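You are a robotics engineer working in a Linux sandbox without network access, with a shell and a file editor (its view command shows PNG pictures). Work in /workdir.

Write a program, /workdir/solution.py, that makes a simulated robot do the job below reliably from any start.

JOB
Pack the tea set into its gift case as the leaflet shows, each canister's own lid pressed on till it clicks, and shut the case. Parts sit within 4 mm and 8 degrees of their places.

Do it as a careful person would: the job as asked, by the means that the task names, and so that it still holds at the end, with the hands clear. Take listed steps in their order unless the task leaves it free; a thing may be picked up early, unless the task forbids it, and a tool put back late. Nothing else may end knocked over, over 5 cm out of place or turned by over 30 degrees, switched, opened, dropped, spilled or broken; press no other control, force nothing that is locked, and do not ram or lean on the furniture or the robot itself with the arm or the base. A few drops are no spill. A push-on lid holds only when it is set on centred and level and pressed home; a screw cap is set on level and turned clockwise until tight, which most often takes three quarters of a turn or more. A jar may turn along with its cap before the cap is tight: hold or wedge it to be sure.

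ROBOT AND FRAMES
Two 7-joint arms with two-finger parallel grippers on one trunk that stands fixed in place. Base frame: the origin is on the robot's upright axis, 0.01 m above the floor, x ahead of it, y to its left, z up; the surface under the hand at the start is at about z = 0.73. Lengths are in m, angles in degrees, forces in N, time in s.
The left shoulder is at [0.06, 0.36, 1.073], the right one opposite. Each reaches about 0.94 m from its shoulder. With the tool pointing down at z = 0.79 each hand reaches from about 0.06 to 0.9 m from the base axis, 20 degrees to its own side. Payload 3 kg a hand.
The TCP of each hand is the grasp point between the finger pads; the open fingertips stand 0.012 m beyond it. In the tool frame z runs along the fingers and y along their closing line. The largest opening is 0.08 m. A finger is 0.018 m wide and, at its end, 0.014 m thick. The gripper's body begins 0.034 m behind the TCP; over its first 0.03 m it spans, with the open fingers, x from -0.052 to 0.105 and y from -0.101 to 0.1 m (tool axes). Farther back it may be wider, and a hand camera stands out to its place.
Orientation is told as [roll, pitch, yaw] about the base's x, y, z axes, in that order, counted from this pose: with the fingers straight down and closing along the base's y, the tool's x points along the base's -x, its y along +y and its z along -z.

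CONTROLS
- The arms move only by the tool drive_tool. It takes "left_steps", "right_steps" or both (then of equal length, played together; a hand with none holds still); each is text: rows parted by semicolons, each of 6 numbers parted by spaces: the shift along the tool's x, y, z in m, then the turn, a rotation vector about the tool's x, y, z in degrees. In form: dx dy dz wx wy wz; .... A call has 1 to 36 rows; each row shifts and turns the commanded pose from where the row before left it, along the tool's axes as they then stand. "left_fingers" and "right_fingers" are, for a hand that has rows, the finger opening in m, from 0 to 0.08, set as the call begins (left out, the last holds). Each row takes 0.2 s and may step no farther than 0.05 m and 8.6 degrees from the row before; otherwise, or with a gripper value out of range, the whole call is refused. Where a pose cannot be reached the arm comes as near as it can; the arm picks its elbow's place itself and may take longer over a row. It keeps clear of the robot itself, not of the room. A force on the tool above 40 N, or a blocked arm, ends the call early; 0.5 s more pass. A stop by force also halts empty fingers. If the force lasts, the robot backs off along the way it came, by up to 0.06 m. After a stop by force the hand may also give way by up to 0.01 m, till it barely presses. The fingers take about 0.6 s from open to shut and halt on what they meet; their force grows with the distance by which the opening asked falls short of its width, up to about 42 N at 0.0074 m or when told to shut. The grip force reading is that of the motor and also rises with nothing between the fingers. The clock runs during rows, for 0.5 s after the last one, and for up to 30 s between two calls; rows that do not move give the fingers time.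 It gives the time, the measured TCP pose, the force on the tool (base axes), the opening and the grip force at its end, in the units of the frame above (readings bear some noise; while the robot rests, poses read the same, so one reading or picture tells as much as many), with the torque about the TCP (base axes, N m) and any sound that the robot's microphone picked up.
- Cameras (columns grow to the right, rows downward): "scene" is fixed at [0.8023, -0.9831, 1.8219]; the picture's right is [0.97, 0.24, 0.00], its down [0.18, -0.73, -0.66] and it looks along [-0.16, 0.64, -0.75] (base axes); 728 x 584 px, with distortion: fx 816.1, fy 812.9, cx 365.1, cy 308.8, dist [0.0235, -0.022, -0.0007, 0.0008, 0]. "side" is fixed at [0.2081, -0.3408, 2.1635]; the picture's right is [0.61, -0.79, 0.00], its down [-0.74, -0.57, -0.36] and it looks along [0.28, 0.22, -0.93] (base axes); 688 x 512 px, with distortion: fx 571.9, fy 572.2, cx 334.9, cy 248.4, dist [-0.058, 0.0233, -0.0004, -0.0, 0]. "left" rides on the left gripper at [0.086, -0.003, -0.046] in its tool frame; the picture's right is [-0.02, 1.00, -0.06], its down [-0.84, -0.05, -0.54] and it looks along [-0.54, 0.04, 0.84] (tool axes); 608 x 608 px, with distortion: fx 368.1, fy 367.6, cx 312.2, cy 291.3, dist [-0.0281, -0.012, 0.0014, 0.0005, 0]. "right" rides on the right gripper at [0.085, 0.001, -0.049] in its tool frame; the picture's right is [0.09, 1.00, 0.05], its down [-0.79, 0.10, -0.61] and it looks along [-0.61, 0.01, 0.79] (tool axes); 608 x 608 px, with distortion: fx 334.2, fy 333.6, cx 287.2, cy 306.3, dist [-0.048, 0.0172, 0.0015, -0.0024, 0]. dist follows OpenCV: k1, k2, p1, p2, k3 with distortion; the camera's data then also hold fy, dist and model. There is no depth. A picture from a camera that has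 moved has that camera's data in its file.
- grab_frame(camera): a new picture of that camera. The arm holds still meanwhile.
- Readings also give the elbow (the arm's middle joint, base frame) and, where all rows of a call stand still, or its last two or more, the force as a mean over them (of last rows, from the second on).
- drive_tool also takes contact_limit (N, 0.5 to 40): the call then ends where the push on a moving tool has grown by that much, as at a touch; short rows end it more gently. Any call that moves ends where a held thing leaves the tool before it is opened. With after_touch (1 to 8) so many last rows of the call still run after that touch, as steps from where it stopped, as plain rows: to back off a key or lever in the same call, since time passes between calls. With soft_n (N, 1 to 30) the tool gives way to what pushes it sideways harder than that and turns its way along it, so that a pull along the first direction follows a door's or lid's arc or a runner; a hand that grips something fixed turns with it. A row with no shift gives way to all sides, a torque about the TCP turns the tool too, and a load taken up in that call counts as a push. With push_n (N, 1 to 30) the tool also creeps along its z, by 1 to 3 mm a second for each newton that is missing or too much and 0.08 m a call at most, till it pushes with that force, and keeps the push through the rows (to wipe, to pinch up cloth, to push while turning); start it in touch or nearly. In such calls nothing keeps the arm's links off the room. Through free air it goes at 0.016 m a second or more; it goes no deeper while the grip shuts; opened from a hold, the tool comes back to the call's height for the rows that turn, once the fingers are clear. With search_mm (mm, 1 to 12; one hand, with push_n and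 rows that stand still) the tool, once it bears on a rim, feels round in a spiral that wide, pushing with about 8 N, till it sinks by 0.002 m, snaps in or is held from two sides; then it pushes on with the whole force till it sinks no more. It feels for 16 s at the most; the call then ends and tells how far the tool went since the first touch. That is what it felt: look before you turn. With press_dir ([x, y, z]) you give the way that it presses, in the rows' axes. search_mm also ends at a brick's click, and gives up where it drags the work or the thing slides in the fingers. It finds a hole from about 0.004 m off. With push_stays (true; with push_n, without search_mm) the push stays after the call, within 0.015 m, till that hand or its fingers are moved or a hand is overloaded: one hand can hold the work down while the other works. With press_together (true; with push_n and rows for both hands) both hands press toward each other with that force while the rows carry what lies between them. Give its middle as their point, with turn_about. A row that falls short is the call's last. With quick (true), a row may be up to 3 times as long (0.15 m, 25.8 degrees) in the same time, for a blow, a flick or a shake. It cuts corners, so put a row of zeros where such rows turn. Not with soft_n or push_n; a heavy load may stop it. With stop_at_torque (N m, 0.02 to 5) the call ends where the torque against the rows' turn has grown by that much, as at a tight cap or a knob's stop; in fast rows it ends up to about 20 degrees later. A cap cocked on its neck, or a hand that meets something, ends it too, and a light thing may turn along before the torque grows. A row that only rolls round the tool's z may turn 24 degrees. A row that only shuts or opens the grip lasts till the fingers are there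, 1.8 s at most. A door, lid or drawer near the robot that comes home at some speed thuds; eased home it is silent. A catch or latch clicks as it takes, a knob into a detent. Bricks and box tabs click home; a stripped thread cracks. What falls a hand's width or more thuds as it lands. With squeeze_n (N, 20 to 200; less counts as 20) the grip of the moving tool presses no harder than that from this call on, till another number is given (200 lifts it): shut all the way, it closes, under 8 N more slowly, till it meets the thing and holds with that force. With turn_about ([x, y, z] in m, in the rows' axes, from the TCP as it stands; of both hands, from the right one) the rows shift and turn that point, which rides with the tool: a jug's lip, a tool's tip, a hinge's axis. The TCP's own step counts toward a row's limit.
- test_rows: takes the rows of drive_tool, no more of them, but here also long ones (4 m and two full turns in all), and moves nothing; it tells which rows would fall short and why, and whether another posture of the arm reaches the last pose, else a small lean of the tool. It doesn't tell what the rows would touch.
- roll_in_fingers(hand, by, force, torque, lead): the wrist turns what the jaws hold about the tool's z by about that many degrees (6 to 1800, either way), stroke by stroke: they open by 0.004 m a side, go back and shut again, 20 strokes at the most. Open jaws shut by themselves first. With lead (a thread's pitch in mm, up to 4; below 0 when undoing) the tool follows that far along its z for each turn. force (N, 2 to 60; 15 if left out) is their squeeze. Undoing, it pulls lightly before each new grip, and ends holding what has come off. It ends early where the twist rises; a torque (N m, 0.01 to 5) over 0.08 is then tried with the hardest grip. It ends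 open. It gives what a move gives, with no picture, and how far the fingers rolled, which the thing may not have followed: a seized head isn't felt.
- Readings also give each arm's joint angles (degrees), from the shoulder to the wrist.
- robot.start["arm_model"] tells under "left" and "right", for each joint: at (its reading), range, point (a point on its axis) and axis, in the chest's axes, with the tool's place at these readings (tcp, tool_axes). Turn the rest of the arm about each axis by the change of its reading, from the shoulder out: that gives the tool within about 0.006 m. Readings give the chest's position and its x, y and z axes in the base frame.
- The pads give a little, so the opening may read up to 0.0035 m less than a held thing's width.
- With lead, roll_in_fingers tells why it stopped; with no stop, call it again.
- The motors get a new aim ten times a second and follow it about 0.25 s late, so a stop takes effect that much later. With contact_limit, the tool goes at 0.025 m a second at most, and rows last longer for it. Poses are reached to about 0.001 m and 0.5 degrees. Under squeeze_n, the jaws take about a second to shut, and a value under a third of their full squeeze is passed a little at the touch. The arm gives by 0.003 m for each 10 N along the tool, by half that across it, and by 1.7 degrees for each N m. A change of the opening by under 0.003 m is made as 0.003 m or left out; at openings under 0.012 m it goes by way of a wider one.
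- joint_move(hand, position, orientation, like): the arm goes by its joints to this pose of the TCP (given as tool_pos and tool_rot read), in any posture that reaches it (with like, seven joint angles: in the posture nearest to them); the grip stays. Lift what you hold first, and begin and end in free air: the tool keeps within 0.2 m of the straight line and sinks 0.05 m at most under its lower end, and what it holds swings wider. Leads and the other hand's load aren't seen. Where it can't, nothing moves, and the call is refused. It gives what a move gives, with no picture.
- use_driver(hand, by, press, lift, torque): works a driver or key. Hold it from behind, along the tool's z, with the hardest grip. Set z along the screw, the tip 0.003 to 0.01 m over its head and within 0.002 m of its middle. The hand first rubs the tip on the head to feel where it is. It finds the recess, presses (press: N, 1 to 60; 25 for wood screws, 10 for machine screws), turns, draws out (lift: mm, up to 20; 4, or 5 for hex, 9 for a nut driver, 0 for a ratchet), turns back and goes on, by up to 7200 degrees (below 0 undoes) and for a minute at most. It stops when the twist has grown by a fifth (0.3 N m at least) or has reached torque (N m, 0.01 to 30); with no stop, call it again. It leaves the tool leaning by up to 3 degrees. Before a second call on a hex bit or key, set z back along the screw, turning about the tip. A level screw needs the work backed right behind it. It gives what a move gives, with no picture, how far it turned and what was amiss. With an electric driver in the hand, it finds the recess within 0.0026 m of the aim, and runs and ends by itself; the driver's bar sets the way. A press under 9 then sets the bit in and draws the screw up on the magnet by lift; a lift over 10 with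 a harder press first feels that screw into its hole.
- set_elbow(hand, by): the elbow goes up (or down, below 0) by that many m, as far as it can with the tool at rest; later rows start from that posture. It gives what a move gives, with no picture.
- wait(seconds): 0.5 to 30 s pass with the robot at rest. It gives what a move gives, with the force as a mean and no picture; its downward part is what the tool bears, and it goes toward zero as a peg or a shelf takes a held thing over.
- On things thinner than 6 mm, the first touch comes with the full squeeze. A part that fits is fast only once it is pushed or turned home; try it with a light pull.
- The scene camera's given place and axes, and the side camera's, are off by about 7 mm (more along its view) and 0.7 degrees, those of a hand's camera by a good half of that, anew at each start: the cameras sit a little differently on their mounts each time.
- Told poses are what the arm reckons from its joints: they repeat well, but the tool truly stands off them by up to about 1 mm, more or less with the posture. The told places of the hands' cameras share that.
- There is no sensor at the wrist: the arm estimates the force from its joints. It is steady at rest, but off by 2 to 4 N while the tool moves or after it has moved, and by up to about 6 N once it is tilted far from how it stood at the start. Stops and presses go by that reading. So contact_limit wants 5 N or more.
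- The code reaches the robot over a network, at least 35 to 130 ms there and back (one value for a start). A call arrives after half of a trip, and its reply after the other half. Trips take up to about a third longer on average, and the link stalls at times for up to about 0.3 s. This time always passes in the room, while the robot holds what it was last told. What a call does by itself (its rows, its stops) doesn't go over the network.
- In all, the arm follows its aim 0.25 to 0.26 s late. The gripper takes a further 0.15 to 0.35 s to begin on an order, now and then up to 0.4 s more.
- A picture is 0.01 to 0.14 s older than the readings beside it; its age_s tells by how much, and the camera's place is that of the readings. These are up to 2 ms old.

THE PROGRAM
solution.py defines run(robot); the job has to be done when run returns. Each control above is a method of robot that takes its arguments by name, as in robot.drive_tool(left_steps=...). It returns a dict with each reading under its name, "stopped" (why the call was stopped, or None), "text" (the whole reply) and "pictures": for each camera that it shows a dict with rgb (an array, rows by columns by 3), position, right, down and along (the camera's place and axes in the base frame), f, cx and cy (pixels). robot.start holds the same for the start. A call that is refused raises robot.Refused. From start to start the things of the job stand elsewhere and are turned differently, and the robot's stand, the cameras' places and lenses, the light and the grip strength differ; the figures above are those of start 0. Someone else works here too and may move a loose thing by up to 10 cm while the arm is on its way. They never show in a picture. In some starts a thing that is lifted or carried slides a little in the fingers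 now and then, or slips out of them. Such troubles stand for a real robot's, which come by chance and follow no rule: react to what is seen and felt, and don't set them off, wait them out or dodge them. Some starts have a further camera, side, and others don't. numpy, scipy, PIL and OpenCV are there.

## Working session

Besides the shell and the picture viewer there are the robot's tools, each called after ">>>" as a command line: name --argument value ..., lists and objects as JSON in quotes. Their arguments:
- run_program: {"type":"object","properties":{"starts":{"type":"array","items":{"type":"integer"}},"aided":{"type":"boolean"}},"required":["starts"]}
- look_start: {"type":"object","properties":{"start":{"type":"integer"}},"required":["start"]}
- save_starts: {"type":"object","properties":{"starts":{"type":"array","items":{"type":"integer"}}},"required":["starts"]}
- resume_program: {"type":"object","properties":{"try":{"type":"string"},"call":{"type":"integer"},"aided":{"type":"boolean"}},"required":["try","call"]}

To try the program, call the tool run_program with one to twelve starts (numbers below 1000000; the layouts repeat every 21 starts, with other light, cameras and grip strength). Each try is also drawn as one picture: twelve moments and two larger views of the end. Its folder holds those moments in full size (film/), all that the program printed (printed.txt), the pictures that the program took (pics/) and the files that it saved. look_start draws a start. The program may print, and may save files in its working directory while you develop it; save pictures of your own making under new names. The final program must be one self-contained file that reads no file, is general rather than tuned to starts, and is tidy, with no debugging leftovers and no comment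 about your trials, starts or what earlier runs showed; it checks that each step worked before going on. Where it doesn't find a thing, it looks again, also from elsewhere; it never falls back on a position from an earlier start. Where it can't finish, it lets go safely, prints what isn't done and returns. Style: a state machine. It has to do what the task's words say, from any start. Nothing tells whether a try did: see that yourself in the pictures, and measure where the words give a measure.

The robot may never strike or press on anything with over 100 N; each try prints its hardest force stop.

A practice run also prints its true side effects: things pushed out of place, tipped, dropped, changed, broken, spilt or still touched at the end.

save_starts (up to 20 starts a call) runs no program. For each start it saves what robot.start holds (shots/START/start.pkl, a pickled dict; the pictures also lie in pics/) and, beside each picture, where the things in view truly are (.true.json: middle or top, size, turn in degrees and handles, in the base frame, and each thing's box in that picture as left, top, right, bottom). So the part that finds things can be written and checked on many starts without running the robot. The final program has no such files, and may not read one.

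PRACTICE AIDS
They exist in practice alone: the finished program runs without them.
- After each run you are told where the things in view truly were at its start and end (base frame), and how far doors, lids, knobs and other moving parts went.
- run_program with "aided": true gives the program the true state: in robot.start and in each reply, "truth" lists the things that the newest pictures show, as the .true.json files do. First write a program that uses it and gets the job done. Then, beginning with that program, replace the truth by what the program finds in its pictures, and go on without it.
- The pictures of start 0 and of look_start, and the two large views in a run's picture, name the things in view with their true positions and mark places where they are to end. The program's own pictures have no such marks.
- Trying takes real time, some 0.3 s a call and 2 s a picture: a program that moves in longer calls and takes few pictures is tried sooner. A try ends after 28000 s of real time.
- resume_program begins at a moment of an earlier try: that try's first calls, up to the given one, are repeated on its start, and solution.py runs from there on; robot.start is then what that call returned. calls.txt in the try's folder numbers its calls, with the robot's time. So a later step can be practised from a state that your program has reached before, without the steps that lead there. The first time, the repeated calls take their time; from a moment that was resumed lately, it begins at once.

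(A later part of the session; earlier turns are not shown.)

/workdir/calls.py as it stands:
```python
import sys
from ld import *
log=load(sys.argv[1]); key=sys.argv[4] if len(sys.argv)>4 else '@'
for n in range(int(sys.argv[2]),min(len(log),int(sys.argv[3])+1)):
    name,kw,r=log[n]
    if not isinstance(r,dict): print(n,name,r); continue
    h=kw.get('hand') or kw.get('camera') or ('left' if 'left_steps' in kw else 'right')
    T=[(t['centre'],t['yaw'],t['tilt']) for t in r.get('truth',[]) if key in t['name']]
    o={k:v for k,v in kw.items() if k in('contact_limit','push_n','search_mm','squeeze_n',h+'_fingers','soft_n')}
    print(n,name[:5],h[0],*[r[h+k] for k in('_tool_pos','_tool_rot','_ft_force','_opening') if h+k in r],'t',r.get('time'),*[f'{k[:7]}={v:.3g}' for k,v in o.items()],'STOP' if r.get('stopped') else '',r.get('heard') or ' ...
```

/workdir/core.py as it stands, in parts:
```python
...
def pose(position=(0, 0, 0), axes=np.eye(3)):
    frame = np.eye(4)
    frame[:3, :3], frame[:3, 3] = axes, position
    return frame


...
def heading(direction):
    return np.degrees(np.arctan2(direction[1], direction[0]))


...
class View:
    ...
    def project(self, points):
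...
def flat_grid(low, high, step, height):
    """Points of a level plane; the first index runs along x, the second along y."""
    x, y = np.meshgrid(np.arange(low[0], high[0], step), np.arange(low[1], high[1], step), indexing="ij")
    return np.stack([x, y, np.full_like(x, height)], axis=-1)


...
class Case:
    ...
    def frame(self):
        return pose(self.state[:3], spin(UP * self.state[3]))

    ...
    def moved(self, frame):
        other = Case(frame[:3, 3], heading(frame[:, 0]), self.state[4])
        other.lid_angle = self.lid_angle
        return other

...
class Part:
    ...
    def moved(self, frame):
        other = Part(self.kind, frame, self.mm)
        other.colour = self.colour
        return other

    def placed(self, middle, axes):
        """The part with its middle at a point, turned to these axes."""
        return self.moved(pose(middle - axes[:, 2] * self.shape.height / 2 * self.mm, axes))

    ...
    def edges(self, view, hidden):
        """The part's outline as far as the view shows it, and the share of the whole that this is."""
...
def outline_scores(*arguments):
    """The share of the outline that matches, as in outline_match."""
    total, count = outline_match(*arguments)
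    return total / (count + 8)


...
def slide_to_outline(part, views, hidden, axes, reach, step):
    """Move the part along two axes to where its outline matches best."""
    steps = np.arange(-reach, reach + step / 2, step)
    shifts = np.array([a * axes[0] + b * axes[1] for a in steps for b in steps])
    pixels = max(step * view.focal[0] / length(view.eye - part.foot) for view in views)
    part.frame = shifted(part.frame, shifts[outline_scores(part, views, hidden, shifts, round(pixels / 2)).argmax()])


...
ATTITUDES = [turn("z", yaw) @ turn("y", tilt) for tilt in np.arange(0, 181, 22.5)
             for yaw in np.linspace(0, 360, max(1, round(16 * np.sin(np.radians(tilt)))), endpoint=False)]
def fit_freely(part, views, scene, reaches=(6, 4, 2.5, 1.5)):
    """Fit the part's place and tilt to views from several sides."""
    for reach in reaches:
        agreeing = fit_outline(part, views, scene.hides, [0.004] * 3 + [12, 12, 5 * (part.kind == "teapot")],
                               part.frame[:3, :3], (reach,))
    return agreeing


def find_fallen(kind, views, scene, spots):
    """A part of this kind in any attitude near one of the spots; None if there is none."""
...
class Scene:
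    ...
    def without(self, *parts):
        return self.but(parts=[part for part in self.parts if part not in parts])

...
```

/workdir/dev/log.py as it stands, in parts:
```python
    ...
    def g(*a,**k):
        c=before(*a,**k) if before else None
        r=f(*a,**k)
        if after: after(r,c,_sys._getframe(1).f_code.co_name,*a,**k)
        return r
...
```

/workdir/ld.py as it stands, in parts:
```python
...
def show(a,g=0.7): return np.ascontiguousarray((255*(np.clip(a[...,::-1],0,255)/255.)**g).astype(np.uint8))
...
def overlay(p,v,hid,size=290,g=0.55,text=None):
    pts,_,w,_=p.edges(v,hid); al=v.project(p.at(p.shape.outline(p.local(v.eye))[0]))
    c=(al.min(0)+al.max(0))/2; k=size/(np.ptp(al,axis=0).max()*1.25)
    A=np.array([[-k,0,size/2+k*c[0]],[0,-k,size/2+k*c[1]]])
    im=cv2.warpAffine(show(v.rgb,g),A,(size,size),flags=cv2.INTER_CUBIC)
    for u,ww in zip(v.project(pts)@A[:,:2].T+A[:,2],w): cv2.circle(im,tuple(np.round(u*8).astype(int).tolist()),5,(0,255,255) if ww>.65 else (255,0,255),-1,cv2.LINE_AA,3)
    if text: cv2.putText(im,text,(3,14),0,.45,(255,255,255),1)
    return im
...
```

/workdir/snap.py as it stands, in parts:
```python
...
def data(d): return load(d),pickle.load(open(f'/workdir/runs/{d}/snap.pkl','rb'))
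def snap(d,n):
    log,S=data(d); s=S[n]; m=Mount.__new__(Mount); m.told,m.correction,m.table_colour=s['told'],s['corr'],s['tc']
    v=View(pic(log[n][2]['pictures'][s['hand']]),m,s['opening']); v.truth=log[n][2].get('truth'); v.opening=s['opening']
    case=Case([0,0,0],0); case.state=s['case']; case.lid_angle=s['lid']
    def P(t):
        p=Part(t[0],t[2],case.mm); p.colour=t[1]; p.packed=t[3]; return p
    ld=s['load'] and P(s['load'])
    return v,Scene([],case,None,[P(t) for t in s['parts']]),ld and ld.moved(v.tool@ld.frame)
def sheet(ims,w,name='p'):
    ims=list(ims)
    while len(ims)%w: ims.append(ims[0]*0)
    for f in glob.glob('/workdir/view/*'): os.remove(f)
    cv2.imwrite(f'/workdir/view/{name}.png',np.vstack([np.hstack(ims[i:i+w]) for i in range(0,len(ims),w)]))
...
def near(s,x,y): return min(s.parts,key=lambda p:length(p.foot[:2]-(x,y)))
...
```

```bash
cd /workdir && cat ld.py | cut -c1-220; sed -n 1,60p src/70_plan.py; python3 - <<'E'
from snap import *
log,S=data('018_start13')
print([(n,S[n]['fr']) for n in S if 335<n<410 or 550<n<570])
E
```

```text
import glob,pickle,cv2,numpy as np,os
from core import *
from mont import mont
import tr
np.set_printoptions(precision=4,suppress=True,linewidth=170)
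def load(d):
    d='/workdir/runs/'+d; log=pickle.load(open(d+'/log.pkl','rb'))
    fs=sorted([f for f in glob.glob(d+'/pics/*.png') if not os.path.basename(f).startswith('000_')],key=lambda f:int(os.path.basename(f).split('_')[0]))
    k=0
    for name,kw,r in log[1:]:
        if name=='grab_frame':
            if k<len(fs): r['pictures'][kw['camera']]['file']=fs[k]
            k+=1
    return log
def pic(p): return dict(p,rgb=cv2.imread(p['file'])[...,::-1])
def views(d,only=None):
    log=load(d); out={}; M={}; last=log[0][2]
    for n,(name,kw,r) in enumerate(log):
        if name=='grab_frame':
            c=kw['camera']
            if c not in('left','right'): continue
            p=r['pictures'][c]
            if c not in M:
                a=last[c+'_tool_rot']; M[c]=Mount(p,tool_pose(last[c+'_tool_pos'],*a[::-1])); M[c].name=c
            elif only is None or n in only: out[n]=View(pic(p),M[c],last[c+'_opening'])
        elif isinstance(r,dict) and 'time' in r: last=r
    return out,M,log
def show(a,g=0.7): return np.ascontiguousarray((255*(np.clip(a[...,::-1],0,255)/255.)**g).astype(np.uint8))
def plane(v,o,ex,ey,xr,yr,res=0.25,grid=10,g=0.6):
    import geo0
    class W: warp=staticmethod(lambda X: cv2.remap(v.rgb.astype(np.uint8),v.project(X).astype(np.float32),None,cv2.INTER_CUBIC))
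    return geo0.plane(W,o,ex,ey,xr,yr,res,grid,g)
def setup8(s):
    d=f'008_start{s}'; V,M,log=views(d)
    cl={int(l.split()[1]):(' '.join(l.split()[2:-1]),int(l.split()[-1])) for l in open(f'runs/{d}/out.txt') if l.startswith('closeup')}
    cal=[v for n,v in V.items() if n not in cl]
    f=f'runs/{d}/cal.pkl'
    if not os.path.exists(f):
        import time; t=time.time()
        case=find_case(cal[:12],TABLE_GUESS+0.026); case.lid_angle=102
        a=calibrate(case,cal); case.lid_angle,sc=measure_lid(case,cal,np.arange(85,120,.25))
        print(s,len(cal),a,case.state,case.yaw,case.table,case.lid_angle,sc,[m.correction*1e3 for m in M.values()],time.time()-t,log[0][2]['truth'][0])
        pickle.dump((case.state,case.lid_angle,{k:m.correction for k,m in M.items()}),open(f,'wb'))
    st,la,C=pickle.load(open(f,'rb')); case=Case([0,0,0],0); case.state=st; case.lid_angle=la
    for k in M: M[k].correction=C[k]
    for v in V.values(): v.adjust(v.mount.correction)
    return case,V,cal,cl,log[0][2]['truth']
def overlay(p,v,hid,size=290,g=0.55,text=None):
    pts,_,w,_=p.edges(v,hid); al=v.project(p.at(p.shape.outline(p.local(v.eye))[0]))
    c=(al.min(0)+al.max(0))/2; k=size/(np.ptp(al,axis=0).max()*1.25)
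    A=np.array([[-k,0,size/2+k*c[0]],[0,-k,size/2+k*c[1]]])
    im=cv2.warpAffine(show(v.rgb,g),A,(size,size),flags=cv2.INTER_CUBIC)
    for u,ww in zip(v.project(pts)@A[:,:2].T+A[:,2],w): cv2.circle(im,tuple(np.round(u*8).astype(int).tolist()),5,(0,255,255) if ww>.65 else (255,0,255),-1,cv2.LINE_AA,3)
    if text: cv2.putText(im,text,(3,14),0,.45,(255,255,255),1)
    return im
KIND={'teapot':'teapot','clay lid':'clay lid','beaker':'beaker','strainer':'strainer','cup':'cup','tea canister':'canister','canister lid':'lid'}
def true_parts(T,case):
    return [Part([v for k,v in KIND.items() if k in t['name']][0],pose([*t['centre'][:2],case.table],turn('z',t['yaw'])),case.mm) for t in T if 'case' not in t['name']]
def hider(case,parts,me):
    def f(eye,pts):
        h=case.hides(eye,pts)
        for p in parts:
            if p is not me: h|=p.hides(eye,pts)
        return h
    return f
# ---------------------------------------------------------------- planning grips

# For each kind: the height above its foot that the fingertips come down to, and its width there.
GRIPS = {"teapot": (20, 66), "clay lid": (14, 13), "beaker": (33, 53), "strainer": (19, 56),
         "cup": (26, 48), "canister": (29, 44), "lid": (3, 44)}
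# The heights at which a part is gripped when it has fallen over.
WAISTS = {"teapot": [22], "clay lid": [8], "beaker": [36, 18], "strainer": [22.5, 19],
          "cup": [28, 17], "canister": [36, 20], "lid": [8, 2]}
FALLEN = 30
YAWS = np.arange(0, 360, 10)
PITCHES = np.array([0, 12, -12, 24, -24, 34, 43, 50, 57])
PAD_HALF, PAD_MIDDLE = 9 * MM, 3 * MM


class Stance:
    """How a hand comes at a piece of work: its poses from the work outward, and its posture at the last."""

    def __init__(self, hand, poses, joints, cost, opening):
        self.hand, self.poses, self.joints, self.cost, self.opening = hand, list(poses), joints, cost, opening


def cheapest(stances):
    return min((stance for stance in stances if np.isfinite(stance.cost)), key=lambda s: s.cost, default=None)


def pads_at(point, yaw, pitch):
    """The tool pose that has the middle of the pads at the point."""
    tool = tool_pose(point, yaw, pitch)
    return shifted(tool, -PAD_MIDDLE * tool[:3, 2])


def tip_height(tools):
    """The height of the lowest edge of the fingertips."""
    return (tools[..., 2, 3] + (PAD_MIDDLE + PAD_HALF) * tools[..., 2, 2] - PAD_HALF * np.abs(tools[..., 2, 0])
            - 0.04 * np.abs(tools[..., 2, 1]))


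def width(part):
    """The part's width where it is gripped."""
    if part.tilt > FALLEN:
        return 2 * part.shape.radius_at(np.mean(WAISTS[part.kind])) * part.mm
    return GRIPS[part.kind][1] * part.mm


def grip_poses(part, pitches, yaws=YAWS):
    """Tool poses that grip a standing part, by pitch and then by yaw."""
    leans = np.radians(np.abs(pitches))
    heights = GRIPS[part.kind][0] * part.mm + PAD_HALF * (np.cos(leans) + np.sin(leans))
    grips = np.array([pads_at(UP * height, 0, pitch) for height, pitch in zip(heights, pitches)])
    return (turned_about_axis(part.frame, yaws) @ grips[:, None]).reshape(-1, 4, 4)


def turned_about_axis(frame, yaws=YAWS):
    return np.array([frame @ pose(axes=axes) for axes in turn("z", yaws[:, None])])


def trace(arm, ways):
    """Postures along each of many ways of poses, and which of the ways the arm can follow."""
    postures = np.zeros(ways.shape[:2] + (7,))
    able = (length(ways[..., :3, 3] - 0.2 * ways[..., :3, 2] - arm.shoulder) < 0.82).all(axis=1)
[(337, 'line_up'), (342, 'look_at'), (344, 'look_at'), (346, 'look_at'), (348, 'look_at'), (352, 'overview'), (354, 'overview'), (356, 'overview'), (358, 'overview'), (360, 'overview'), (362, 'overview'), (365, 'overview'), (367, 'overview'), (369, 'overview'), (371, 'overview'), (373, 'overview'), (375, 'overview'), (378, 'look_at'), (380, 'look_at'), (382, 'look_at'), (384, 'look_at'), (387, 'look_at'), (390, 'look_at'), (393, 'look_at'), (395, 'look_at'), (398, 'look_at'), (400, 'look_at'), (402, 'look_at'), (404, 'look_at'), (407, 'pick'), (409, 'pick'), (552, 'overview'), (554, 'overview'), (558, 'look_at'), (560, 'look_at'), (562, 'look_at'), (564, 'look_at'), (566, 'pick')]
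```

```bash
cd /workdir && python3 - <<'E'
from snap import *
ims=[]
for n in (342,344,346,348):
    v,s,_=snap('018_start13',n)
    cups=[p for p in s.parts if p.kind=='cup' and p.packed]
    for p in (cups[2],cups[0],cups[4]):
        ims.append(overlay(p,v,s.without(p).hides,size=330,g=0.9,text=str(n)))
sheet(ims,3)
E
```

```text
(no output)
```

View /workdir/view/p.png

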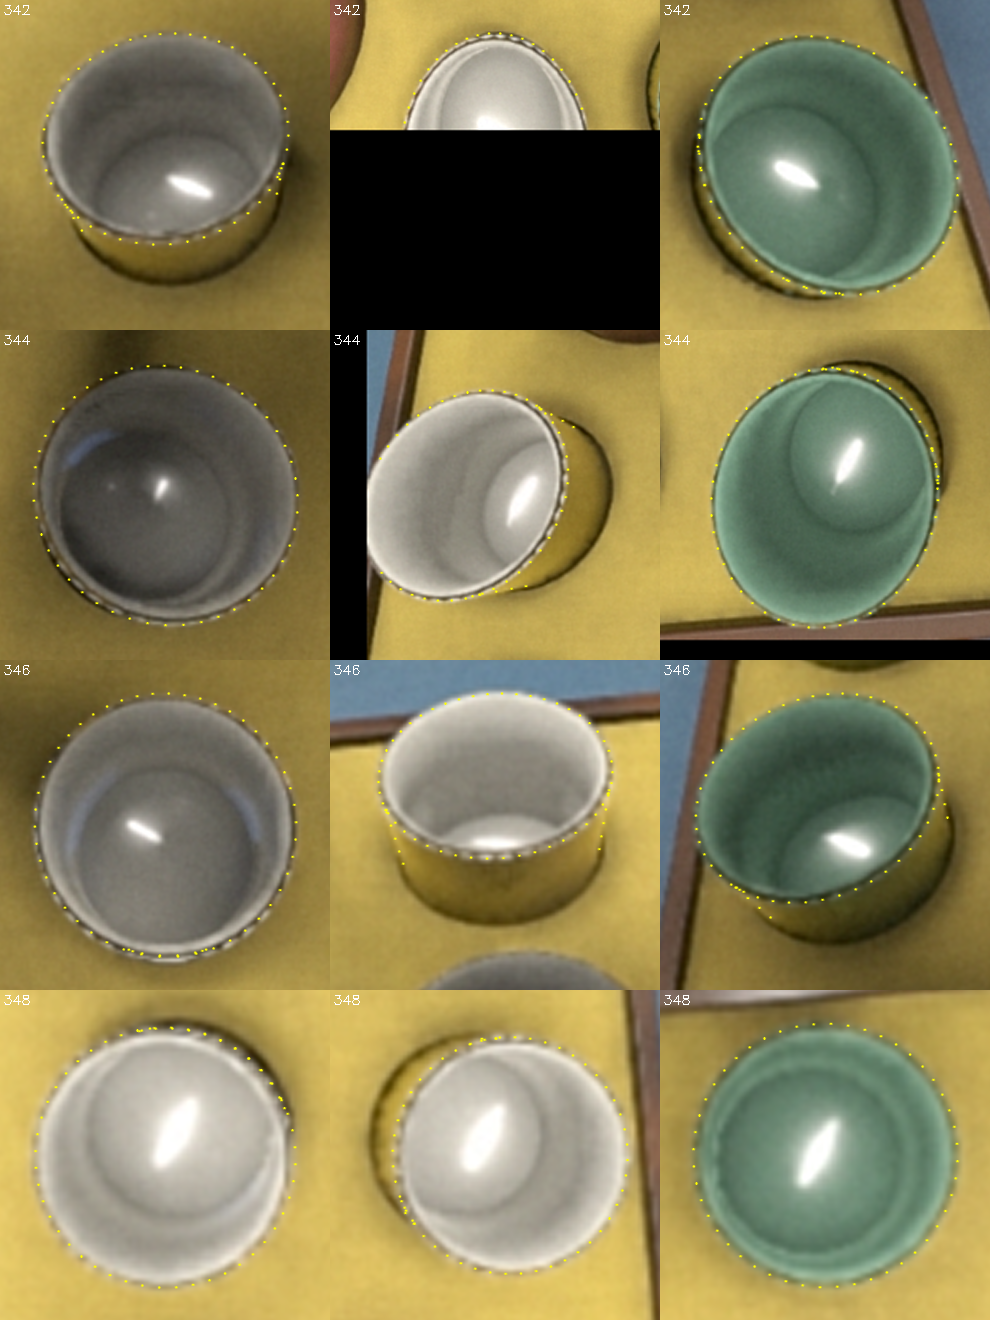

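```bash
cd /workdir && awk '$1>=338 && $1<=522' runs/018_start13/out.txt | cut -c1-170 | head -70; grep -n "class Seat" -A48 src/70_plan.py
```

```text
338 depth [ 0.   0.  -0.1] [ 1.  -0.2  0.1]
340 == review t=594 cpu=146
348  case [ 0.1 -0.  -0.4] 0.0
348 sits [-0.9  0.6  0.2] strainer 4 0.87 yaw -0.0 0.32
348 sits [ 0.5  0.1 -0.1] clay lid 4 0.78 yaw -0.0 0.25
348 sits [ 1.   1.7 -0.5] white cup 4 0.85 yaw 0.0 3.88
348 sits [-1.5  0.5 -1.4] white cup 4 0.83 yaw 0.11 5.98
348 sits [-2.1  0.7 -1.7] white cup 4 0.82 yaw 0.23 7.88
348 sits [-0.4 -0.1  0.4] green cup 4 0.89 yaw -0.01 1.39
348 sits [-0.3 -0.3  0.5] green cup 4 0.85 yaw -0.05 3.89
348 sits [0.2 0.3 0.1] green cup 4 0.84 yaw -0.01 1.26
348 TROUBLE a cup does not sit right
348 == recover t=609 cpu=147
348 == look_again t=609 cpu=147
375  case [-0.5 -0.2 -0.6] 0.07
384 FALLEN cup 4 1 [1010.  -206.   754.8] None
395 FALLEN cup 4 1 [ 902.  -210.   754.8] None
404 FALLEN cup 4 70 [649.7  35.9 776.9] [603.8 -85.3 777.4] tilt 170.68 score 0.58 34.61 white tasting cup [  0.2   0.3 -11.4] 0
404 == plan_room t=707 cpu=204
404 == clear_away t=707 cpu=205
404 PICK white cup [601.3 -87.3 797.1] right lean -27 cost 11.1
407  fit sight white cup 0.53 [ 1.7 -1.2 -0. ] [0. 0. 0.]
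409  fit sight white cup 0.44 [-0.  -0.5  0.1] [0. 0. 0.]
409 TROUBLE the white cup has moved
409 == recover t=743 cpu=205
411 == look_again t=745 cpu=205
439  case [ 0.1 -0.   0.3] 0.01
452 FALLEN cup 4 1 [ 918.  -210.   755.2] None
461 FALLEN cup 4 70 [649.9  35.9 777.2] [603.7 -84.8 777.4] tilt 168.7 score 0.57 34.29 white tasting cup [  0.3  -0.2 -11.4] 0
461 == plan_room t=824 cpu=258
461 == clear_away t=824 cpu=258
461 PICK white cup [603.2 -88.7 797.1] left lean -24 cost 11.4
466  fit sight white cup 0.63 [-0.8  0.7 -0. ] [-0.  -0.   0.2]
468  fit sight white cup 0.52 [-0.5 -0.6  0.1] [-0.   0.   0.1]
470  grip 46.2
471  ~SLID drive_tool white cup [-1.8 -0.6 13.7] tilt 0 vs 168.7
471 == set_aside t=870 cpu=258
471 SETDOWN [516.1 142.7 760.7] left lean 57 cost 13.2
472  ~SLID joint_move white cup [-1.6 -0.6 14. ] tilt 0 vs 168.68
473  ~SLID joint_move white cup [-1.3 -0.7 14.3] tilt 41 vs 129.88
474  ~SLID joint_move white cup [-2.4 -0.4 14.2] tilt 82 vs 87.5
475  ~SLID joint_move white cup [-2.  -0.7 14.1] tilt 82 vs 87.5
476  ~SLID drive_tool white cup [-2.  -1.2 14.2] tilt 81 vs 87.6
477  ~SLID drive_tool white cup [-2.1 -0.6 14.1] tilt 81 vs 87.5
477  down [0.  0.  7.2] [1.3 1.9 3.2]
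488 FALLEN cup 4 1 [510.  150.  755.2] [499.1 152.4 756.1] tilt 80.93 score 0.69 131.49 white tasting cup [-0.1  0.6 -0.1] 81
488 == fetch t=902 cpu=265
488 PICK white cup [486.  167.2 754.4] right lean -24 cost 1.6
492  fit sight white cup 0.77 [-0.1  0.3 -0.4] [-0.   0.   0.2]
494  fit sight white cup 0.69 [-1.4  1.5 -1. ] [ 0.   0.  -0.5]
496  grip 45.1
497 == set_aside t=922 cpu=265
497 SETDOWN [504.9 154.3 765.6] right lean 57 cost 4.3
503  down [0.  0.  1.7] [ 0.9  0.8 -1.5]
506  fit sight white cup 0.52 [ 0.3  0.1 -0. ] [0. 0. 0.]
506 == fetch t=937 cpu=266
506 PICK white cup [504.3 154.1 735.1] right lean 0 cost 1.8
509  fit sight white cup 0.78 [ 0.1 -0.1 -0.1] [0. 0. 0.]
511  fit sight white cup 0.79 [ 0.2 -0.4  0.1] [0. 0. 0.]
513  grip 45.5
514 == pack t=949 cpu=267
514 INSERT right lean 0 cost 1.0
516  fit sight_load white cup 0.73 [-0.6  0.4 -0.4] [-1.6 -0.9 -0. ]
516  case [0.5 0.4 0.3] 0.04
518  fit sight_load white cup 0.76 [-0.6 -0.2 -0. ] [-1.8 -1.5 -0. ]
518  case [-0.1  0.1  0.1] 0.01
519 depth [ 0.   0.  23.3] [ 1.4  0.2 -2.1]
520  ~SLID drive_tool white cup [ 1.2 -0.  -3.9] tilt 1 vs 0.41
520 searched 
520 TROUBLE the white cup did not go into its seat
230:class Seat:
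231-    """A place in the case, and the part that has been put there."""
232-
233-    def __init__(self, step, kind, well, height, below):
234-        self.step, self.kind, self.well, self.below = step, kind, well, below
235-        self.spot = np.array([*WELLS[well, :2], height - WELL_DEPTH])
236-        self.colour = None
237-        self.part = None
238-        self.checked = False
239-
240-    def ideal(self, case):
241-        """The part as it is to sit: in the middle of its well, or of the part below it."""
242-        part = Part(self.kind, case.frame @ pose(self.spot * case.mm), case.mm)
243-        part.colour = self.colour
244-        if self.below and self.below.part:
245-            part.frame[:2, 3] = self.below.part.middle[:2]
246-        return part
247-
248-    def holds(self, part, case):
249-        """Whether the part belongs here and is in place, well within the 4 mm and 8 degrees allowed."""
250-        ideal = self.ideal(case)
251-        turned = gap(part.frame, ideal.frame)[1] if self.kind == "teapot" else part.tilt
252-        return str(part) == str(ideal) and length(part.middle - ideal.middle) < 0.0033 and turned < 6.5
253-
254-    def fill(self, part, case, middle):
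255-        self.part, self.checked = part, False
256-        part.frame, part.packed = self.ideal(case).frame, True
257-        part.frame[:2, 3] = middle[:2]
258-
259-
260-def leaflet_seats():
261-    """The seats in the order in which they are filled."""
262-    seats = []
263-    for step, items in enumerate(LEAFLET):
264-        for kind, wells, height in items:
265-            seats += [Seat(step, kind, well, height, next((seat for seat in seats if seat.well == well), None))
266-                      for well in wells]
267-    return seats
268-
269-
270-def can_fill(scene, seats, seat):
271-    """Whether a hand can fill the seat from above when all seats before it are filled."""
272-    packed = scene.but(parts=[other.ideal(scene.case) for other in seats[:seats.index(seat)]])
273-    part = seat.ideal(scene.case)
274-    return any(stance.cost < 2.6 for hand in sorted(scene.hands, key=lambda h: length(h.arm.shoulder - part.foot))
275-               for stance in plain_grips(packed, hand, part, PITCHES[:1], RELEASE_PLAY))
276-
277-
278-def plan_shutting(scene):
```

```bash
cd /workdir && awk '$1>=255 && $1<=310' runs/018_start14/out.txt | cut -c1-170 | head -30;  awk '$1>=436 && $1<=460' runs/018_start14/out.txt | cut -c1-170 | head -30; python3 calls.py 018_start14 256 264 "green tast" | cut -c1-330
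```

```text
255 == fetch t=464 cpu=43
255 PICK green cup [751.5 313.1 741. ] left lean 34 cost 3.6
260  fit sight green cup 0.85 [-0.1 -0.1 -0.1] [0. 0. 0.]
262  fit sight green cup 0.44 [-0.1 -0.3  0.1] [0. 0. 0.]
262 TROUBLE the green cup has moved
262 == recover t=477 cpu=43
264 == look_again t=479 cpu=43
291  case [ 0.6 -0.4 -0.7] 0.03
303 FALLEN cup 4 1 [751.7 313.  760.2] [751.6 313.  760.3] tilt 0.18 score 0.65 97.34 green tasting cup [-0.6 -0.   0.7] 0
303 == plan_room t=536 cpu=50
303 == fetch t=536 cpu=51
303 PICK green cup [751.6 313.  740.2] left lean 34 cost 6.7
305  fit sight green cup 0.85 [-0.2  0.3 -0.1] [0. 0. 0.]
307  fit sight green cup 0.44 [-0.5  0.2  0. ] [0. 0. 0.]
307 TROUBLE the green cup has moved
307 == recover t=546 cpu=51
309 == look_again t=548 cpu=51
438 FALLEN cup 4 1 [751.9 312.5 760.1] [751.4 313.3 760.6] tilt 1.03 score 0.62 89.8 green tasting cup [-0.4 -0.3  0.4] 0
438 == plan_room t=739 cpu=74
438 == fetch t=739 cpu=75
438 PICK green cup [751.4 313.3 740.1] left lean 34 cost 15.6
440  fit sight green cup 0.85 [0.1 0.1 0. ] [0. 0. 0.]
442  fit sight green cup 0.81 [ 0.2  0.2 -0.1] [0. 0. 0.]
444  grip 45.5
445 == set_aside t=754 cpu=75
445 SETDOWN [375.7 209.2 781. ] left lean 34 cost 3.5
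451  down [ 0.  0. -0.] [-3.5  0.8  1.3]
454  fit sight green cup 0.85 [ 0.1  0.5 -0. ] [0. 0. 0.]
454 == fetch t=770 cpu=76
454 PICK green cup [375.1 210.5 740.1] right lean 0 cost 2.0
460  fit sight green cup 0.7 [ 0.3 -0.1 -0.2] [0. 0. 0.]
256 joint r [0.4849, -0.2155, 1.0846] [0.1, 0.0, 13.3] [0.5, 2.5, -0.5] 0.0525 t 466.2   ([0.495, -0.023, 0.77], 117.0, 0) ([0.751, 0.313, 0.761], 71.0, 0) ([0.678, 0.28, 0.761], -161.0, 0)
257 joint r [0.3299, -0.3598, 1.2001] [-0.1, -0.3, 0.1] [1.0, 0.2, 0.3] 0.0525 t 468.1   ([0.495, -0.023, 0.77], 117.0, 0) ([0.751, 0.313, 0.761], 71.0, 0) ([0.678, 0.28, 0.761], -161.0, 0)
258 joint l [0.583, 0.3178, 1.079] [-12.9, 5.7, 53.7] [-1.2, -0.6, -0.6] 0.0525 t 470.9   ([0.495, -0.023, 0.77], 117.0, 0) ([0.751, 0.313, 0.761], 71.0, 0) ([0.678, 0.28, 0.761], -161.0, 0)
259 joint l [0.7271, 0.3421, 0.8506] [0.3, 34.1, 130.4] [-2.3, -0.4, -0.7] 0.0525 t 472.9   ([0.495, -0.023, 0.77], 117.0, 0) ([0.751, 0.313, 0.761], 71.0, 0) ([0.678, 0.28, 0.761], -161.0, 0)
260 grab_ l t None   ([0.495, -0.023, 0.77], 117.0, 0) ([0.751, 0.313, 0.761], 71.0, 0) ([0.678, 0.28, 0.761], -161.0, 0)
261 drive l [0.7465, 0.3189, 0.8039] [0.2, 34.1, 130.3] [-2.5, -0.7, -0.4] 0.0607 t 476.7 contact=9 left_fi=0.0608   ([0.495, -0.023, 0.77], 117.0, 0) ([0.751, 0.313, 0.761], 71.0, 0) ([0.678, 0.28, 0.761], -161.0, 0)
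262 grab_ l t None   ([0.495, -0.023, 0.77], 117.0, 0) ([0.751, 0.313, 0.761], 71.0, 0) ([0.678, 0.28, 0.761], -161.0, 0)
263 drive l [0.7464, 0.3187, 0.804] [0.2, 34.1, 130.3] [-2.4, -0.7, -0.3] 0.0607 t 477.8 left_fi=0.0608   ([0.495, -0.023, 0.77], 117.0, 0) ([0.751, 0.313, 0.761], 71.0, 0) ([0.678, 0.28, 0.761], -161.0, 0)
264 drive l [0.7261, 0.3422, 0.8508] [0.2, 34.1, 130.3] [-1.3, -1.3, -2.3] 0.0607 t 479.4   ([0.495, -0.023, 0.77], 117.0, 0) ([0.751, 0.313, 0.761], 71.0, 0) ([0.678, 0.28, 0.761], -161.0, 0)
```

```bash
cd /workdir && python3 - <<'E'
from snap import *
ims=[]
v,s,ld=snap('018_start13',518)
ims.append(cv2.resize(show(v.rgb,.9),(500,500))[::-1,::-1].copy())
v,s,ld=snap('018_start14',262)
p=near(s,.751,.313)
ims.append(overlay(p,v,s.without(p).hides,size=500,g=0.8))
h=s.without(p).hides
print(outline_scores(p,[v],h), p.edges(v,h)[3])
q=p.moved(p.frame); slide_to_outline(q,[v],h,np.eye(3),.006,.001); print((q.foot-p.foot)*1e3, outline_scores(q,[v],h))
ims.append(overlay(q,v,h,size=500,g=0.8))
sheet(ims,3)
E
python3 calls.py 018_start13 517 520 "white tast" | cut -c1-330
```

```text
[0.4425] 1.0
[ 5. -1.  0.] [0.3196]
517 drive r [0.5428, -0.1179, 0.8168] [-0.1, 0.1, 78.7] [1.1, 0.1, -1.0] 0.0455 t 952.4   ([0.543, -0.119, 0.799], 3.0, 0) ([0.666, -0.05, 0.766], -28.0, 0) ([0.543, -0.119, 0.766], 111.0, 0)
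518 grab_ r t None   ([0.542, -0.119, 0.799], 3.0, 0) ([0.666, -0.05, 0.766], -28.0, 0) ([0.543, -0.119, 0.766], 111.0, 0)
519 drive r [0.5432, -0.1183, 0.8077] [-0.1, 0.2, 78.7] [1.4, 0.2, -2.1] 0.0455 t 954.1 contact=7 STOP  ([0.543, -0.119, 0.79], 3.0, 0) ([0.666, -0.05, 0.766], -28.0, 0) ([0.543, -0.119, 0.766], 111.0, 0)
520 drive r [0.5461, -0.1166, 0.8049] [-0.4, 0.0, 80.2] [0.5, 1.5, 6.3] 0.0451 t 971.1 push_n=10 search_=4   ([0.546, -0.118, 0.79], 6.0, 1) ([0.666, -0.05, 0.766], -28.0, 0) ([0.545, -0.118, 0.766], 116.0, 1)
```

View /workdir/view/p.png

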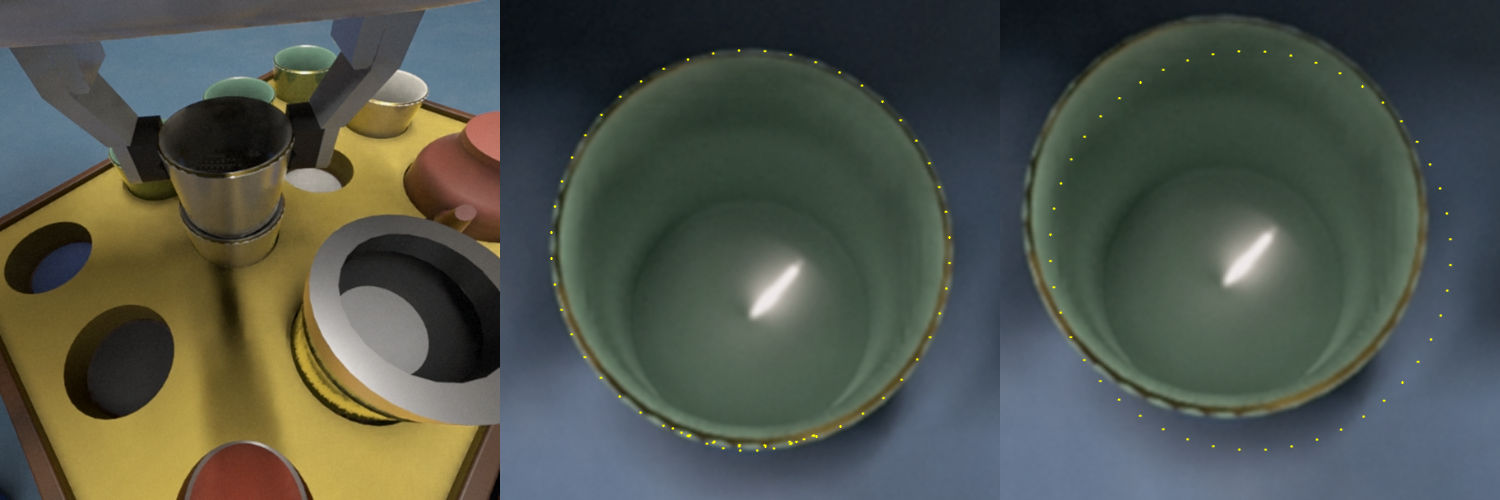

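```bash
cd /workdir
cat src/10_view.py | sed -n 1,154p | grep -v '^\s*$' | cut -c1-170 | sed -n 30,140p
```

```text
        self.faint = max(1.5, 2.5 * float(np.median(np.sqrt(gradient_tensor(self.lifted)[1]))))
        self._fields = {}
    def adjust(self, correction):
        self.frame = self.told @ pose(correction[:3], spin(correction[3:]))
        self.eye = self.frame[:3, 3]
    def project(self, points):
        local = to_local(self.frame, points)
        depth = np.maximum(local[..., 2], 1e-4)
        x, y = np.clip(local[..., 0] / depth, -1.5, 1.5), np.clip(local[..., 1] / depth, -1.5, 1.5)
        k1, k2, p1, p2, k3 = self.lens
        rr = np.minimum(x * x + y * y, 2.4)
        gain = 1 + rr * (k1 + rr * (k2 + rr * k3))
        bent = np.stack([x * gain + 2 * p1 * x * y + p2 * (rr + 2 * x * x),
                         y * gain + 2 * p2 * x * y + p1 * (rr + 2 * y * y)], axis=-1)
        return bent * self.focal + self.middle
    def normals(self, points, tangents):
        """Pixels of points on a curve, and the curve's normals in the picture."""
        pixels = self.project(points)
        along = unit(self.project(points + 0.2 * MM * tangents) - pixels)
        return pixels, np.stack([-along[:, 1], along[:, 0]], axis=1)
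    def blank(self, image, solid):
        """Set the image to zero where it shows the convex solid with these corners."""
        points = np.vstack([solid + t * (solid[:, None] - solid) for t in (0.3, 0.5)]).reshape(-1, 3)
        points = points[to_local(self.frame, points)[:, 2] > 0]
        if len(points):
            cv2.fillConvexPoly(image, cv2.convexHull(np.round(self.project(points)).astype(np.int32)), 0)
    def _outside_gripper(self, opening):
        area = np.ones(self.rgb.shape[:2], np.uint8)
        half = opening / 2 / MM
        solids = [corners((-20, -104, -60), (21, 104, -33))]
        for side in (1, -1):
            tip = corners((-10, half - 1, -7), (10, half + 16, 13))
            root = corners((-11, half + 11, -40), (11, half + 27, -21))
            neck = np.vstack([corners((-10, half + 6, -7), (10, half + 16, -5)), root])
            solids += [tip * (1, side, 1), neck * (1, side, 1)]
        for solid in solids:
            self.blank(area, to_world(self.tool, solid * MM))
        margin = 7 if self.mount.correction.any() else 25
        return cv2.erode(area, np.ones((margin, margin), np.uint8))
    def shows(self, pixels):
        """Which pixels lie in the picture and clear of the hand's own gripper."""
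        inside = ((pixels > 4) & (pixels < self.size - 5)).all(axis=-1)
        at = np.clip(np.round(pixels), 0, self.size - 1).astype(int)
        return inside & (self.open_area[at[..., 1], at[..., 0]] > 0)
    def edge_field(self, blur=0):
        """Direction and clearness of the edge at each pixel, as in edge_field."""
        if blur not in self._fields:
            self._fields[blur] = (cv2.GaussianBlur(self.edge_field(), (0, 0), blur) if blur
                                  else edge_field(self.lifted, self.faint))
        return self._fields[blur]
    def yellowness(self):
        return self.rgb[..., :2].mean(axis=2) - self.rgb[..., 2]
def sample(image, pixels):
    """The image's values at a list or a grid of pixels."""
    grid = np.asarray(pixels, np.float32)
    if grid.size == 0:
        return np.zeros(grid.shape[:-1] + image.shape[2:], np.float32)
    if grid.ndim == 2:
        return sample(image, grid[None])[0]
    return cv2.remap(image, grid, None, cv2.INTER_LINEAR, borderMode=cv2.BORDER_REPLICATE)
def gradient_tensor(image):
    """The squared colour gradient at each pixel: as a vector at twice its angle, and its size."""
    smooth = cv2.GaussianBlur(image, (0, 0), 0.7)
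    across, down = (cv2.Sobel(smooth, cv2.CV_32F, dx, 1 - dx, scale=1 / 8) for dx in (1, 0))
    add = np.ones((1, 3), np.float32)
    xx, yy, xy = (cv2.transform(a * b, add) for a, b in ((across, across), (down, down), (across, down)))
    return cv2.merge([xx - yy, 2 * xy]), xx + yy
def edge_field(image, faint):
    """Edge normals at twice their angle, of length near 1 on a clear edge and near 0 beside it."""
    doubled, energy = gradient_tensor(image)
    nearby = cv2.dilate(energy, np.ones((3, 3), np.uint8))
    return doubled / (0.5 * energy + 0.5 * nearby + faint ** 2)[..., None]
PROFILE_STEP = 0.25
def slopes(image, pixels, normals, reach):
    """Offsets along the normals, and the image's slope at each of them."""
    count = int(np.ceil(reach / PROFILE_STEP))
    offsets = np.arange(-count - 6, count + 7) * PROFILE_STEP
    line = pixels[:, None] + normals[:, None] * offsets[None, :, None]
    aside = normals[:, None, ::-1] * (1, -1)
    values = sum(sample(image, line + k * aside) for k in (-1, 0, 1)) / 3
    slope = ndimage.gaussian_filter1d(values, 0.6 / PROFILE_STEP, axis=1, order=1) / PROFILE_STEP
    return offsets[6:-6], slope[:, 6:-6]
def peaks(offsets, response):
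    """Offset and height of the best peak in each row; height 0 where there is none."""
    left, mid, right = response[:, :-2], response[:, 1:-1], response[:, 2:]
    is_peak = (mid >= left) & (mid > right)
    worth = np.where(is_peak, mid, 0) * np.exp(-0.5 * (offsets[1:-1] / offsets[-1]) ** 2)
    at = np.arange(len(response)), worth.argmax(axis=1)
    bend = np.minimum(left[at] - 2 * mid[at] + right[at], -1e-9)
    fine = np.clip(0.5 * (left[at] - right[at]) / bend, -1, 1)
    return offsets[1:-1][at[1]] + PROFILE_STEP * fine, np.where(is_peak[at], mid[at], 0)
def flat_grid(low, high, step, height):
    """Points of a level plane; the first index runs along x, the second along y."""
    x, y = np.meshgrid(np.arange(low[0], high[0], step), np.arange(low[1], high[1], step), indexing="ij")
    return np.stack([x, y, np.full_like(x, height)], axis=-1)
```

```bash
cd /workdir && sed -n 1,135p src/20_case.py | grep -v '^\s*$' | cut -c1-170
```

```text
# ---------------------------------------------------------------- the case
# Its frame lies in the middle of the insert's top face, with y toward the hinge.
WELLS = np.array([  # x, y, radius
    (-79, 64, 35.1), (37, 66, 27.9),
    (-109, -12, 22.85), (-39, -12, 22.85), (31, -12, 22.85),
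    (-109, -78, 22.8), (-39, -78, 22.8), (31, -78, 22.8),
    (109, 72, 22.65), (109, 0, 22.65), (109, -72, 22.65)])
CASE_BOX = np.array([(-150, -115, -28), (150, 115, 4)], float)
HINGE = np.array([0, 115.5, 4.5])
# Boxes of the lid, from the hinge, as they lie when it is shut.
LID_BOX = np.array([(-150, -230, 0), (150, 0, 53)], float)
LID_TAB = np.array([(-27, -249, 16), (27, -230, 26)], float)
LID_BOARDS = np.array([[(-150, -230, 47), (150, 0, 53)],
                       [(-150, -230, 0), (150, -224, 53)], [(-150, -6, 0), (150, 0, 53)],
                       [(-150, -230, 0), (-144, 0, 53)], [(144, -230, 0), (150, 0, 53)], LID_TAB], float)
LID_WINDOW = np.array([[(-140, -220, 0), (140, -10, 1)], [(-133, -213, 50), (133, -17, 51)]], float)
WORK_AREA = np.array([(0.15, -0.75), (1.15, 0.95)])
class Case:
    def __init__(self, position, yaw, scale=1.0):
        self.state = np.array([*position, np.radians(yaw), scale], float)
        self.lid_angle = None
    @property
    def frame(self):
        return pose(self.state[:3], spin(UP * self.state[3]))
    @property
    def yaw(self):
        return np.degrees(self.state[3])
    @property
    def mm(self):
        """A nominal millimetre of this set, in metres."""
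        return self.state[4] * MM
    @property
    def table(self):
        return self.state[2] + CASE_BOX[0, 2] * self.mm
    def at(self, points):
        return to_world(self.frame, np.asarray(points, float) * self.mm)
    def lid_frame(self, angle=None):
        return self.frame @ pose(HINGE * self.mm, turn("x", -(self.lid_angle if angle is None else angle)))
    def base_distance(self, points):
        return box_distance(to_local(self.frame, points), *CASE_BOX * self.mm)
    def under(self, points):
        """Whether the case lies under each point."""
        return (np.abs(to_local(self.frame, points)[..., :2]) < CASE_BOX[1, :2] * self.mm).all(axis=-1)
    def distance(self, points):
        """Distance to the lid and to the walls round the insert."""
        local = to_local(self.lid_frame(), points) / self.mm
        to_lid = box_distance(local, LID_BOARDS.min(axis=(0, 1)), LID_BOARDS.max(axis=(0, 1)))
        near = to_lid < 90
        to_lid[near] = np.min([box_distance(local[near], *board) for board in LID_BOARDS], axis=0)
        local = to_local(self.frame, points) / self.mm
        across = np.stack([box_distance(local[..., :2], *CASE_BOX[:, :2]), local[..., 2]], axis=-1)
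        return np.minimum(to_lid, box_distance(across, (-5, CASE_BOX[0, 2]), (0, CASE_BOX[1, 2]))) * self.mm
    def moved(self, frame):
        other = Case(frame[:3, 3], heading(frame[:, 0]), self.state[4])
        other.lid_angle = self.lid_angle
        return other
    def _behind(self, frame, box, eye, points):
        start = to_local(frame, eye)
        run = to_local(frame, points) - start
        run = np.where(np.abs(run) < 1e-9, 1e-9, run)
        a, b = (box[0] * self.mm - start) / run, (box[1] * self.mm - start) / run
        enter, leave = np.minimum(a, b).max(axis=-1), np.maximum(a, b).min(axis=-1)
        return (enter < leave) & (enter < 1) & (leave > 0)
    def behind_lid(self, eye, points):
        if self.lid_angle is None:
            return np.zeros(points.shape[:-1], bool)
        frame = self.lid_frame()
        mouth, pane = (self._behind(frame, box, eye, points) for box in LID_WINDOW)
        return self._behind(frame, LID_BOX + [[-2], [2]], eye, points) & ~(mouth & pane)
    def hides(self, eye, points):
        base = CASE_BOX - [(0, 0, 0), (0, 0, 3)]
        return self.behind_lid(eye, points) | self._behind(self.frame, base, eye, points)
    def well_rims(self):
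        """Points on the upper edges of the wells, and the directions along them."""
        ring = circle(36)
        local = np.pad(WELLS[:, None, :2], ((0, 0), (0, 0), (0, 1))) + ring * WELLS[:, 2, None, None]
        along = np.tile(np.cross(UP, ring), (len(WELLS), 1)) @ self.frame[:3, :3].T
        return self.at(local.reshape(-1, 3)), along
    def match_wells(self, view, reach, hidden=None):
        """The well edges that a view shows: which rim points, at which pixels, with which normals."""
        points, along = self.well_rims()
        pixels, normals = view.normals(points, along)
        expected = view.shows(pixels) & ~self.behind_lid(view.eye, points)
        if hidden is not None:
            expected &= ~hidden(view.eye, points)
        offset, strength = peaks(*slopes(view.yellowness(), pixels, normals, reach))
        found = expected & (strength > 3)
        return found, (pixels + normals * offset[:, None])[found], normals[found], int(expected.sum())
    def well_misses(self, views, matches):
        """By how many pixels the wells' edges miss their matches."""
        points = self.well_rims()[0]
        return np.concatenate([((view.project(points[found]) - pixels) * normals).sum(axis=1)
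                               for view, (found, pixels, normals, _) in zip(views, matches)])
def insert_pattern(yaw, scale, step):
    """What the insert looks like from above: +1 on the foam, -1 in the wells and around it."""
    reach = 0.225
    local = flat_grid((-reach, -reach), (reach + step / 2,) * 2, step, 0.0) @ turn("z", yaw) / (scale * MM)
    outside = np.maximum(np.abs(local[..., 0]) - 145, np.abs(local[..., 1]) - 110)
    in_well = (length(local[..., None, :2] - WELLS[:, :2]) < WELLS[:, 2]).any(axis=-1)
    foam, border = (outside < 0) & ~in_well, (outside >= 0) & (outside < 15)
    return (foam / foam.sum() - 0.7 * in_well / in_well.sum() - 0.3 * border / border.sum()).astype(np.float32)
def find_case(views, height, scales=(0.96, 1.02, 1.08)):
    """The rough place of the case, from the pattern of its yellow insert; None if it isn't seen."""
    step = 0.005
    grid = flat_grid(WORK_AREA[0] - 0.1, WORK_AREA[1] + 0.1, step, height)
    total, count = np.zeros(grid.shape[:2], np.float32), np.zeros(grid.shape[:2], np.float32)
    for view in views:
        pixels = view.project(grid)
        red, green, blue = np.moveaxis(sample(view.rgb, pixels), -1, 0)
        yellow = np.clip((np.minimum(red, green) - blue) / (green + 25) * 5 - 0.7, 0, 1) * (red > 0.9 * green)
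        weight = view.shows(pixels) / length(grid - view.eye) ** 4
        total += yellow * weight
```

```bash
cd /workdir && python3 - <<'E'
from snap import *
log,S=data('018_start15')
ns=[n for n in S if 430<n<=442 and S[n]['fr']=='look_at']; print(ns)
ims=[]
for n in ns:
    v,s,_=snap('018_start15',n)
    c=v.project(np.array([.6865,-.4245,.7664])); k=2.5
    A=np.array([[-k,0,165+k*c[0]],[0,-k,165+k*c[1]]])
    ims.append(cv2.warpAffine(show(v.rgb,.8),A,(330,330),flags=cv2.INTER_CUBIC))
print([t for t in v.truth if t['tilt']>20])
sheet(ims,4)
E
```

```text
[434, 437, 440, 442]
[{'name': 'green tasting cup', 'centre': [0.686, -0.424, 0.767], 'size': [0.048, 0.048, 0.041], 'yaw': 29.0, 'tilt': 81, 'foot_top_z': [0.732, 0.801]}]
```

View /workdir/view/p.png

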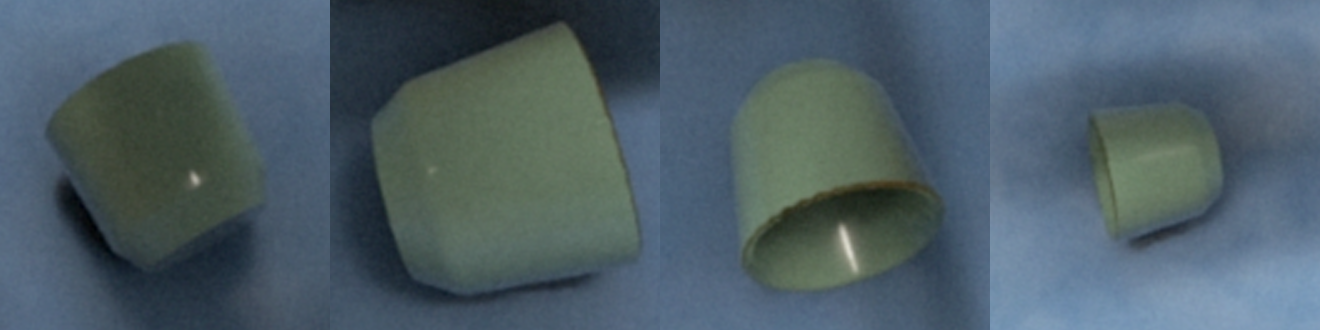

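```bash
cd /workdir && cat > t3.py <<'E'
from snap import *
import time
V=[snap('018_start15',n)[0] for n in (434,437,440,442)]; s=snap('018_start15',442)[1]
print([v.faint for v in V])
spot=np.array([.686,-.422,.7642])
t=time.time(); print(find_fallen('cup',V,s,[spot]),time.time()-t)
model=Part('cup',pose(),s.case.mm)
shifts = np.vstack([flat_grid((-0.024,) * 2, (0.025,) * 2, 0.004, z).reshape(-1, 3) for z in np.arange(-0.016, 0.017, 0.004)])
G=[]
for axes in ATTITUDES:
    sc=outline_scores(model.placed(spot,axes),V,nothing_hides,shifts,3); G.append((sc.max(),model.placed(spot+shifts[sc.argmax()],axes)))
G.sort(key=lambda g:-g[0])
for sc,p in G[:8]:
    a=(p.middle*1e3,round(p.tilt),round(heading(p.frame[:,2]))); r=fit_freely(p,V,s)
    print(round(sc,3),*a,'->',p.middle*1e3,round(p.tilt),round(heading(p.frame[:,2])),round(r,2),outline_scores(p,V,s.hides),(p.lowest-s.case.table)*1e3,[round(outline_scores(p,[v],s.hides)[0],2) for v in V])
E
python3 t3.py
```

```text
[3.2637569308280945, 3.1523674726486206, 3.1332841515541077, 3.0929067730903625]
None 3.338815212249756
0.233 [ 686.  -422.   760.2] 112 -72 -> [ 686.7974 -423.6245  761.6035] 111 -73 0.51 [0.3154] -12.241312406799931 [np.float64(0.3), np.float64(0.27), np.float64(0.26), np.float64(0.33)]
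0.231 [ 690.  -422.   756.2] 90 -90 -> [ 688.5151 -422.8547  758.0413] 87 -85 0.44 [0.261] -9.214864628716457 [np.float64(0.16), np.float64(0.2), np.float64(0.26), np.float64(0.33)]
0.225 [ 686.  -422.   760.2] 135 -65 -> [ 686.8525 -422.7215  761.167 ] 128 -66 0.47 [0.3139] -14.358518142776223 [np.float64(0.21), np.float64(0.28), np.float64(0.41), np.float64(0.27)]
0.209 [ 686.  -422.   756.2] 135 -98 -> [ 685.1836 -421.9127  759.5496] 140 -92 0.45 [0.2763] -15.52551252588119 [np.float64(0.22), np.float64(0.17), np.float64(0.32), np.float64(0.3)]
0.199 [ 686.  -430.   764.2] 112 96 -> [ 687.2062 -428.6672  762.9287] 109 95 0.48 [0.3018] -10.540145966241088 [np.float64(0.2), np.float64(0.44), np.float64(0.2), np.float64(0.26)]
0.198 [ 690.  -422.   776.2] 158 120 -> [ 689.5332 -421.2158  775.035 ] 162 122 0.4 [0.2514] 4.170027095419582 [np.float64(0.3), np.float64(0.17), np.float64(0.18), np.float64(0.28)]
0.198 [ 690.  -418.   772.2] 112 -96 -> [ 689.2388 -418.6341  771.6591] 108 -95 0.4 [0.2214] -1.672047321024217 [np.float64(0.29), np.float64(0.1), np.float64(0.12), np.float64(0.32)]
0.198 [ 686.  -426.   764.2] 135 98 -> [ 686.6554 -426.7243  767.1108] 139 94 0.45 [0.2827] -8.01184709078051 [np.float64(0.27), np.float64(0.18), np.float64(0.31), np.float64(0.29)]
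```

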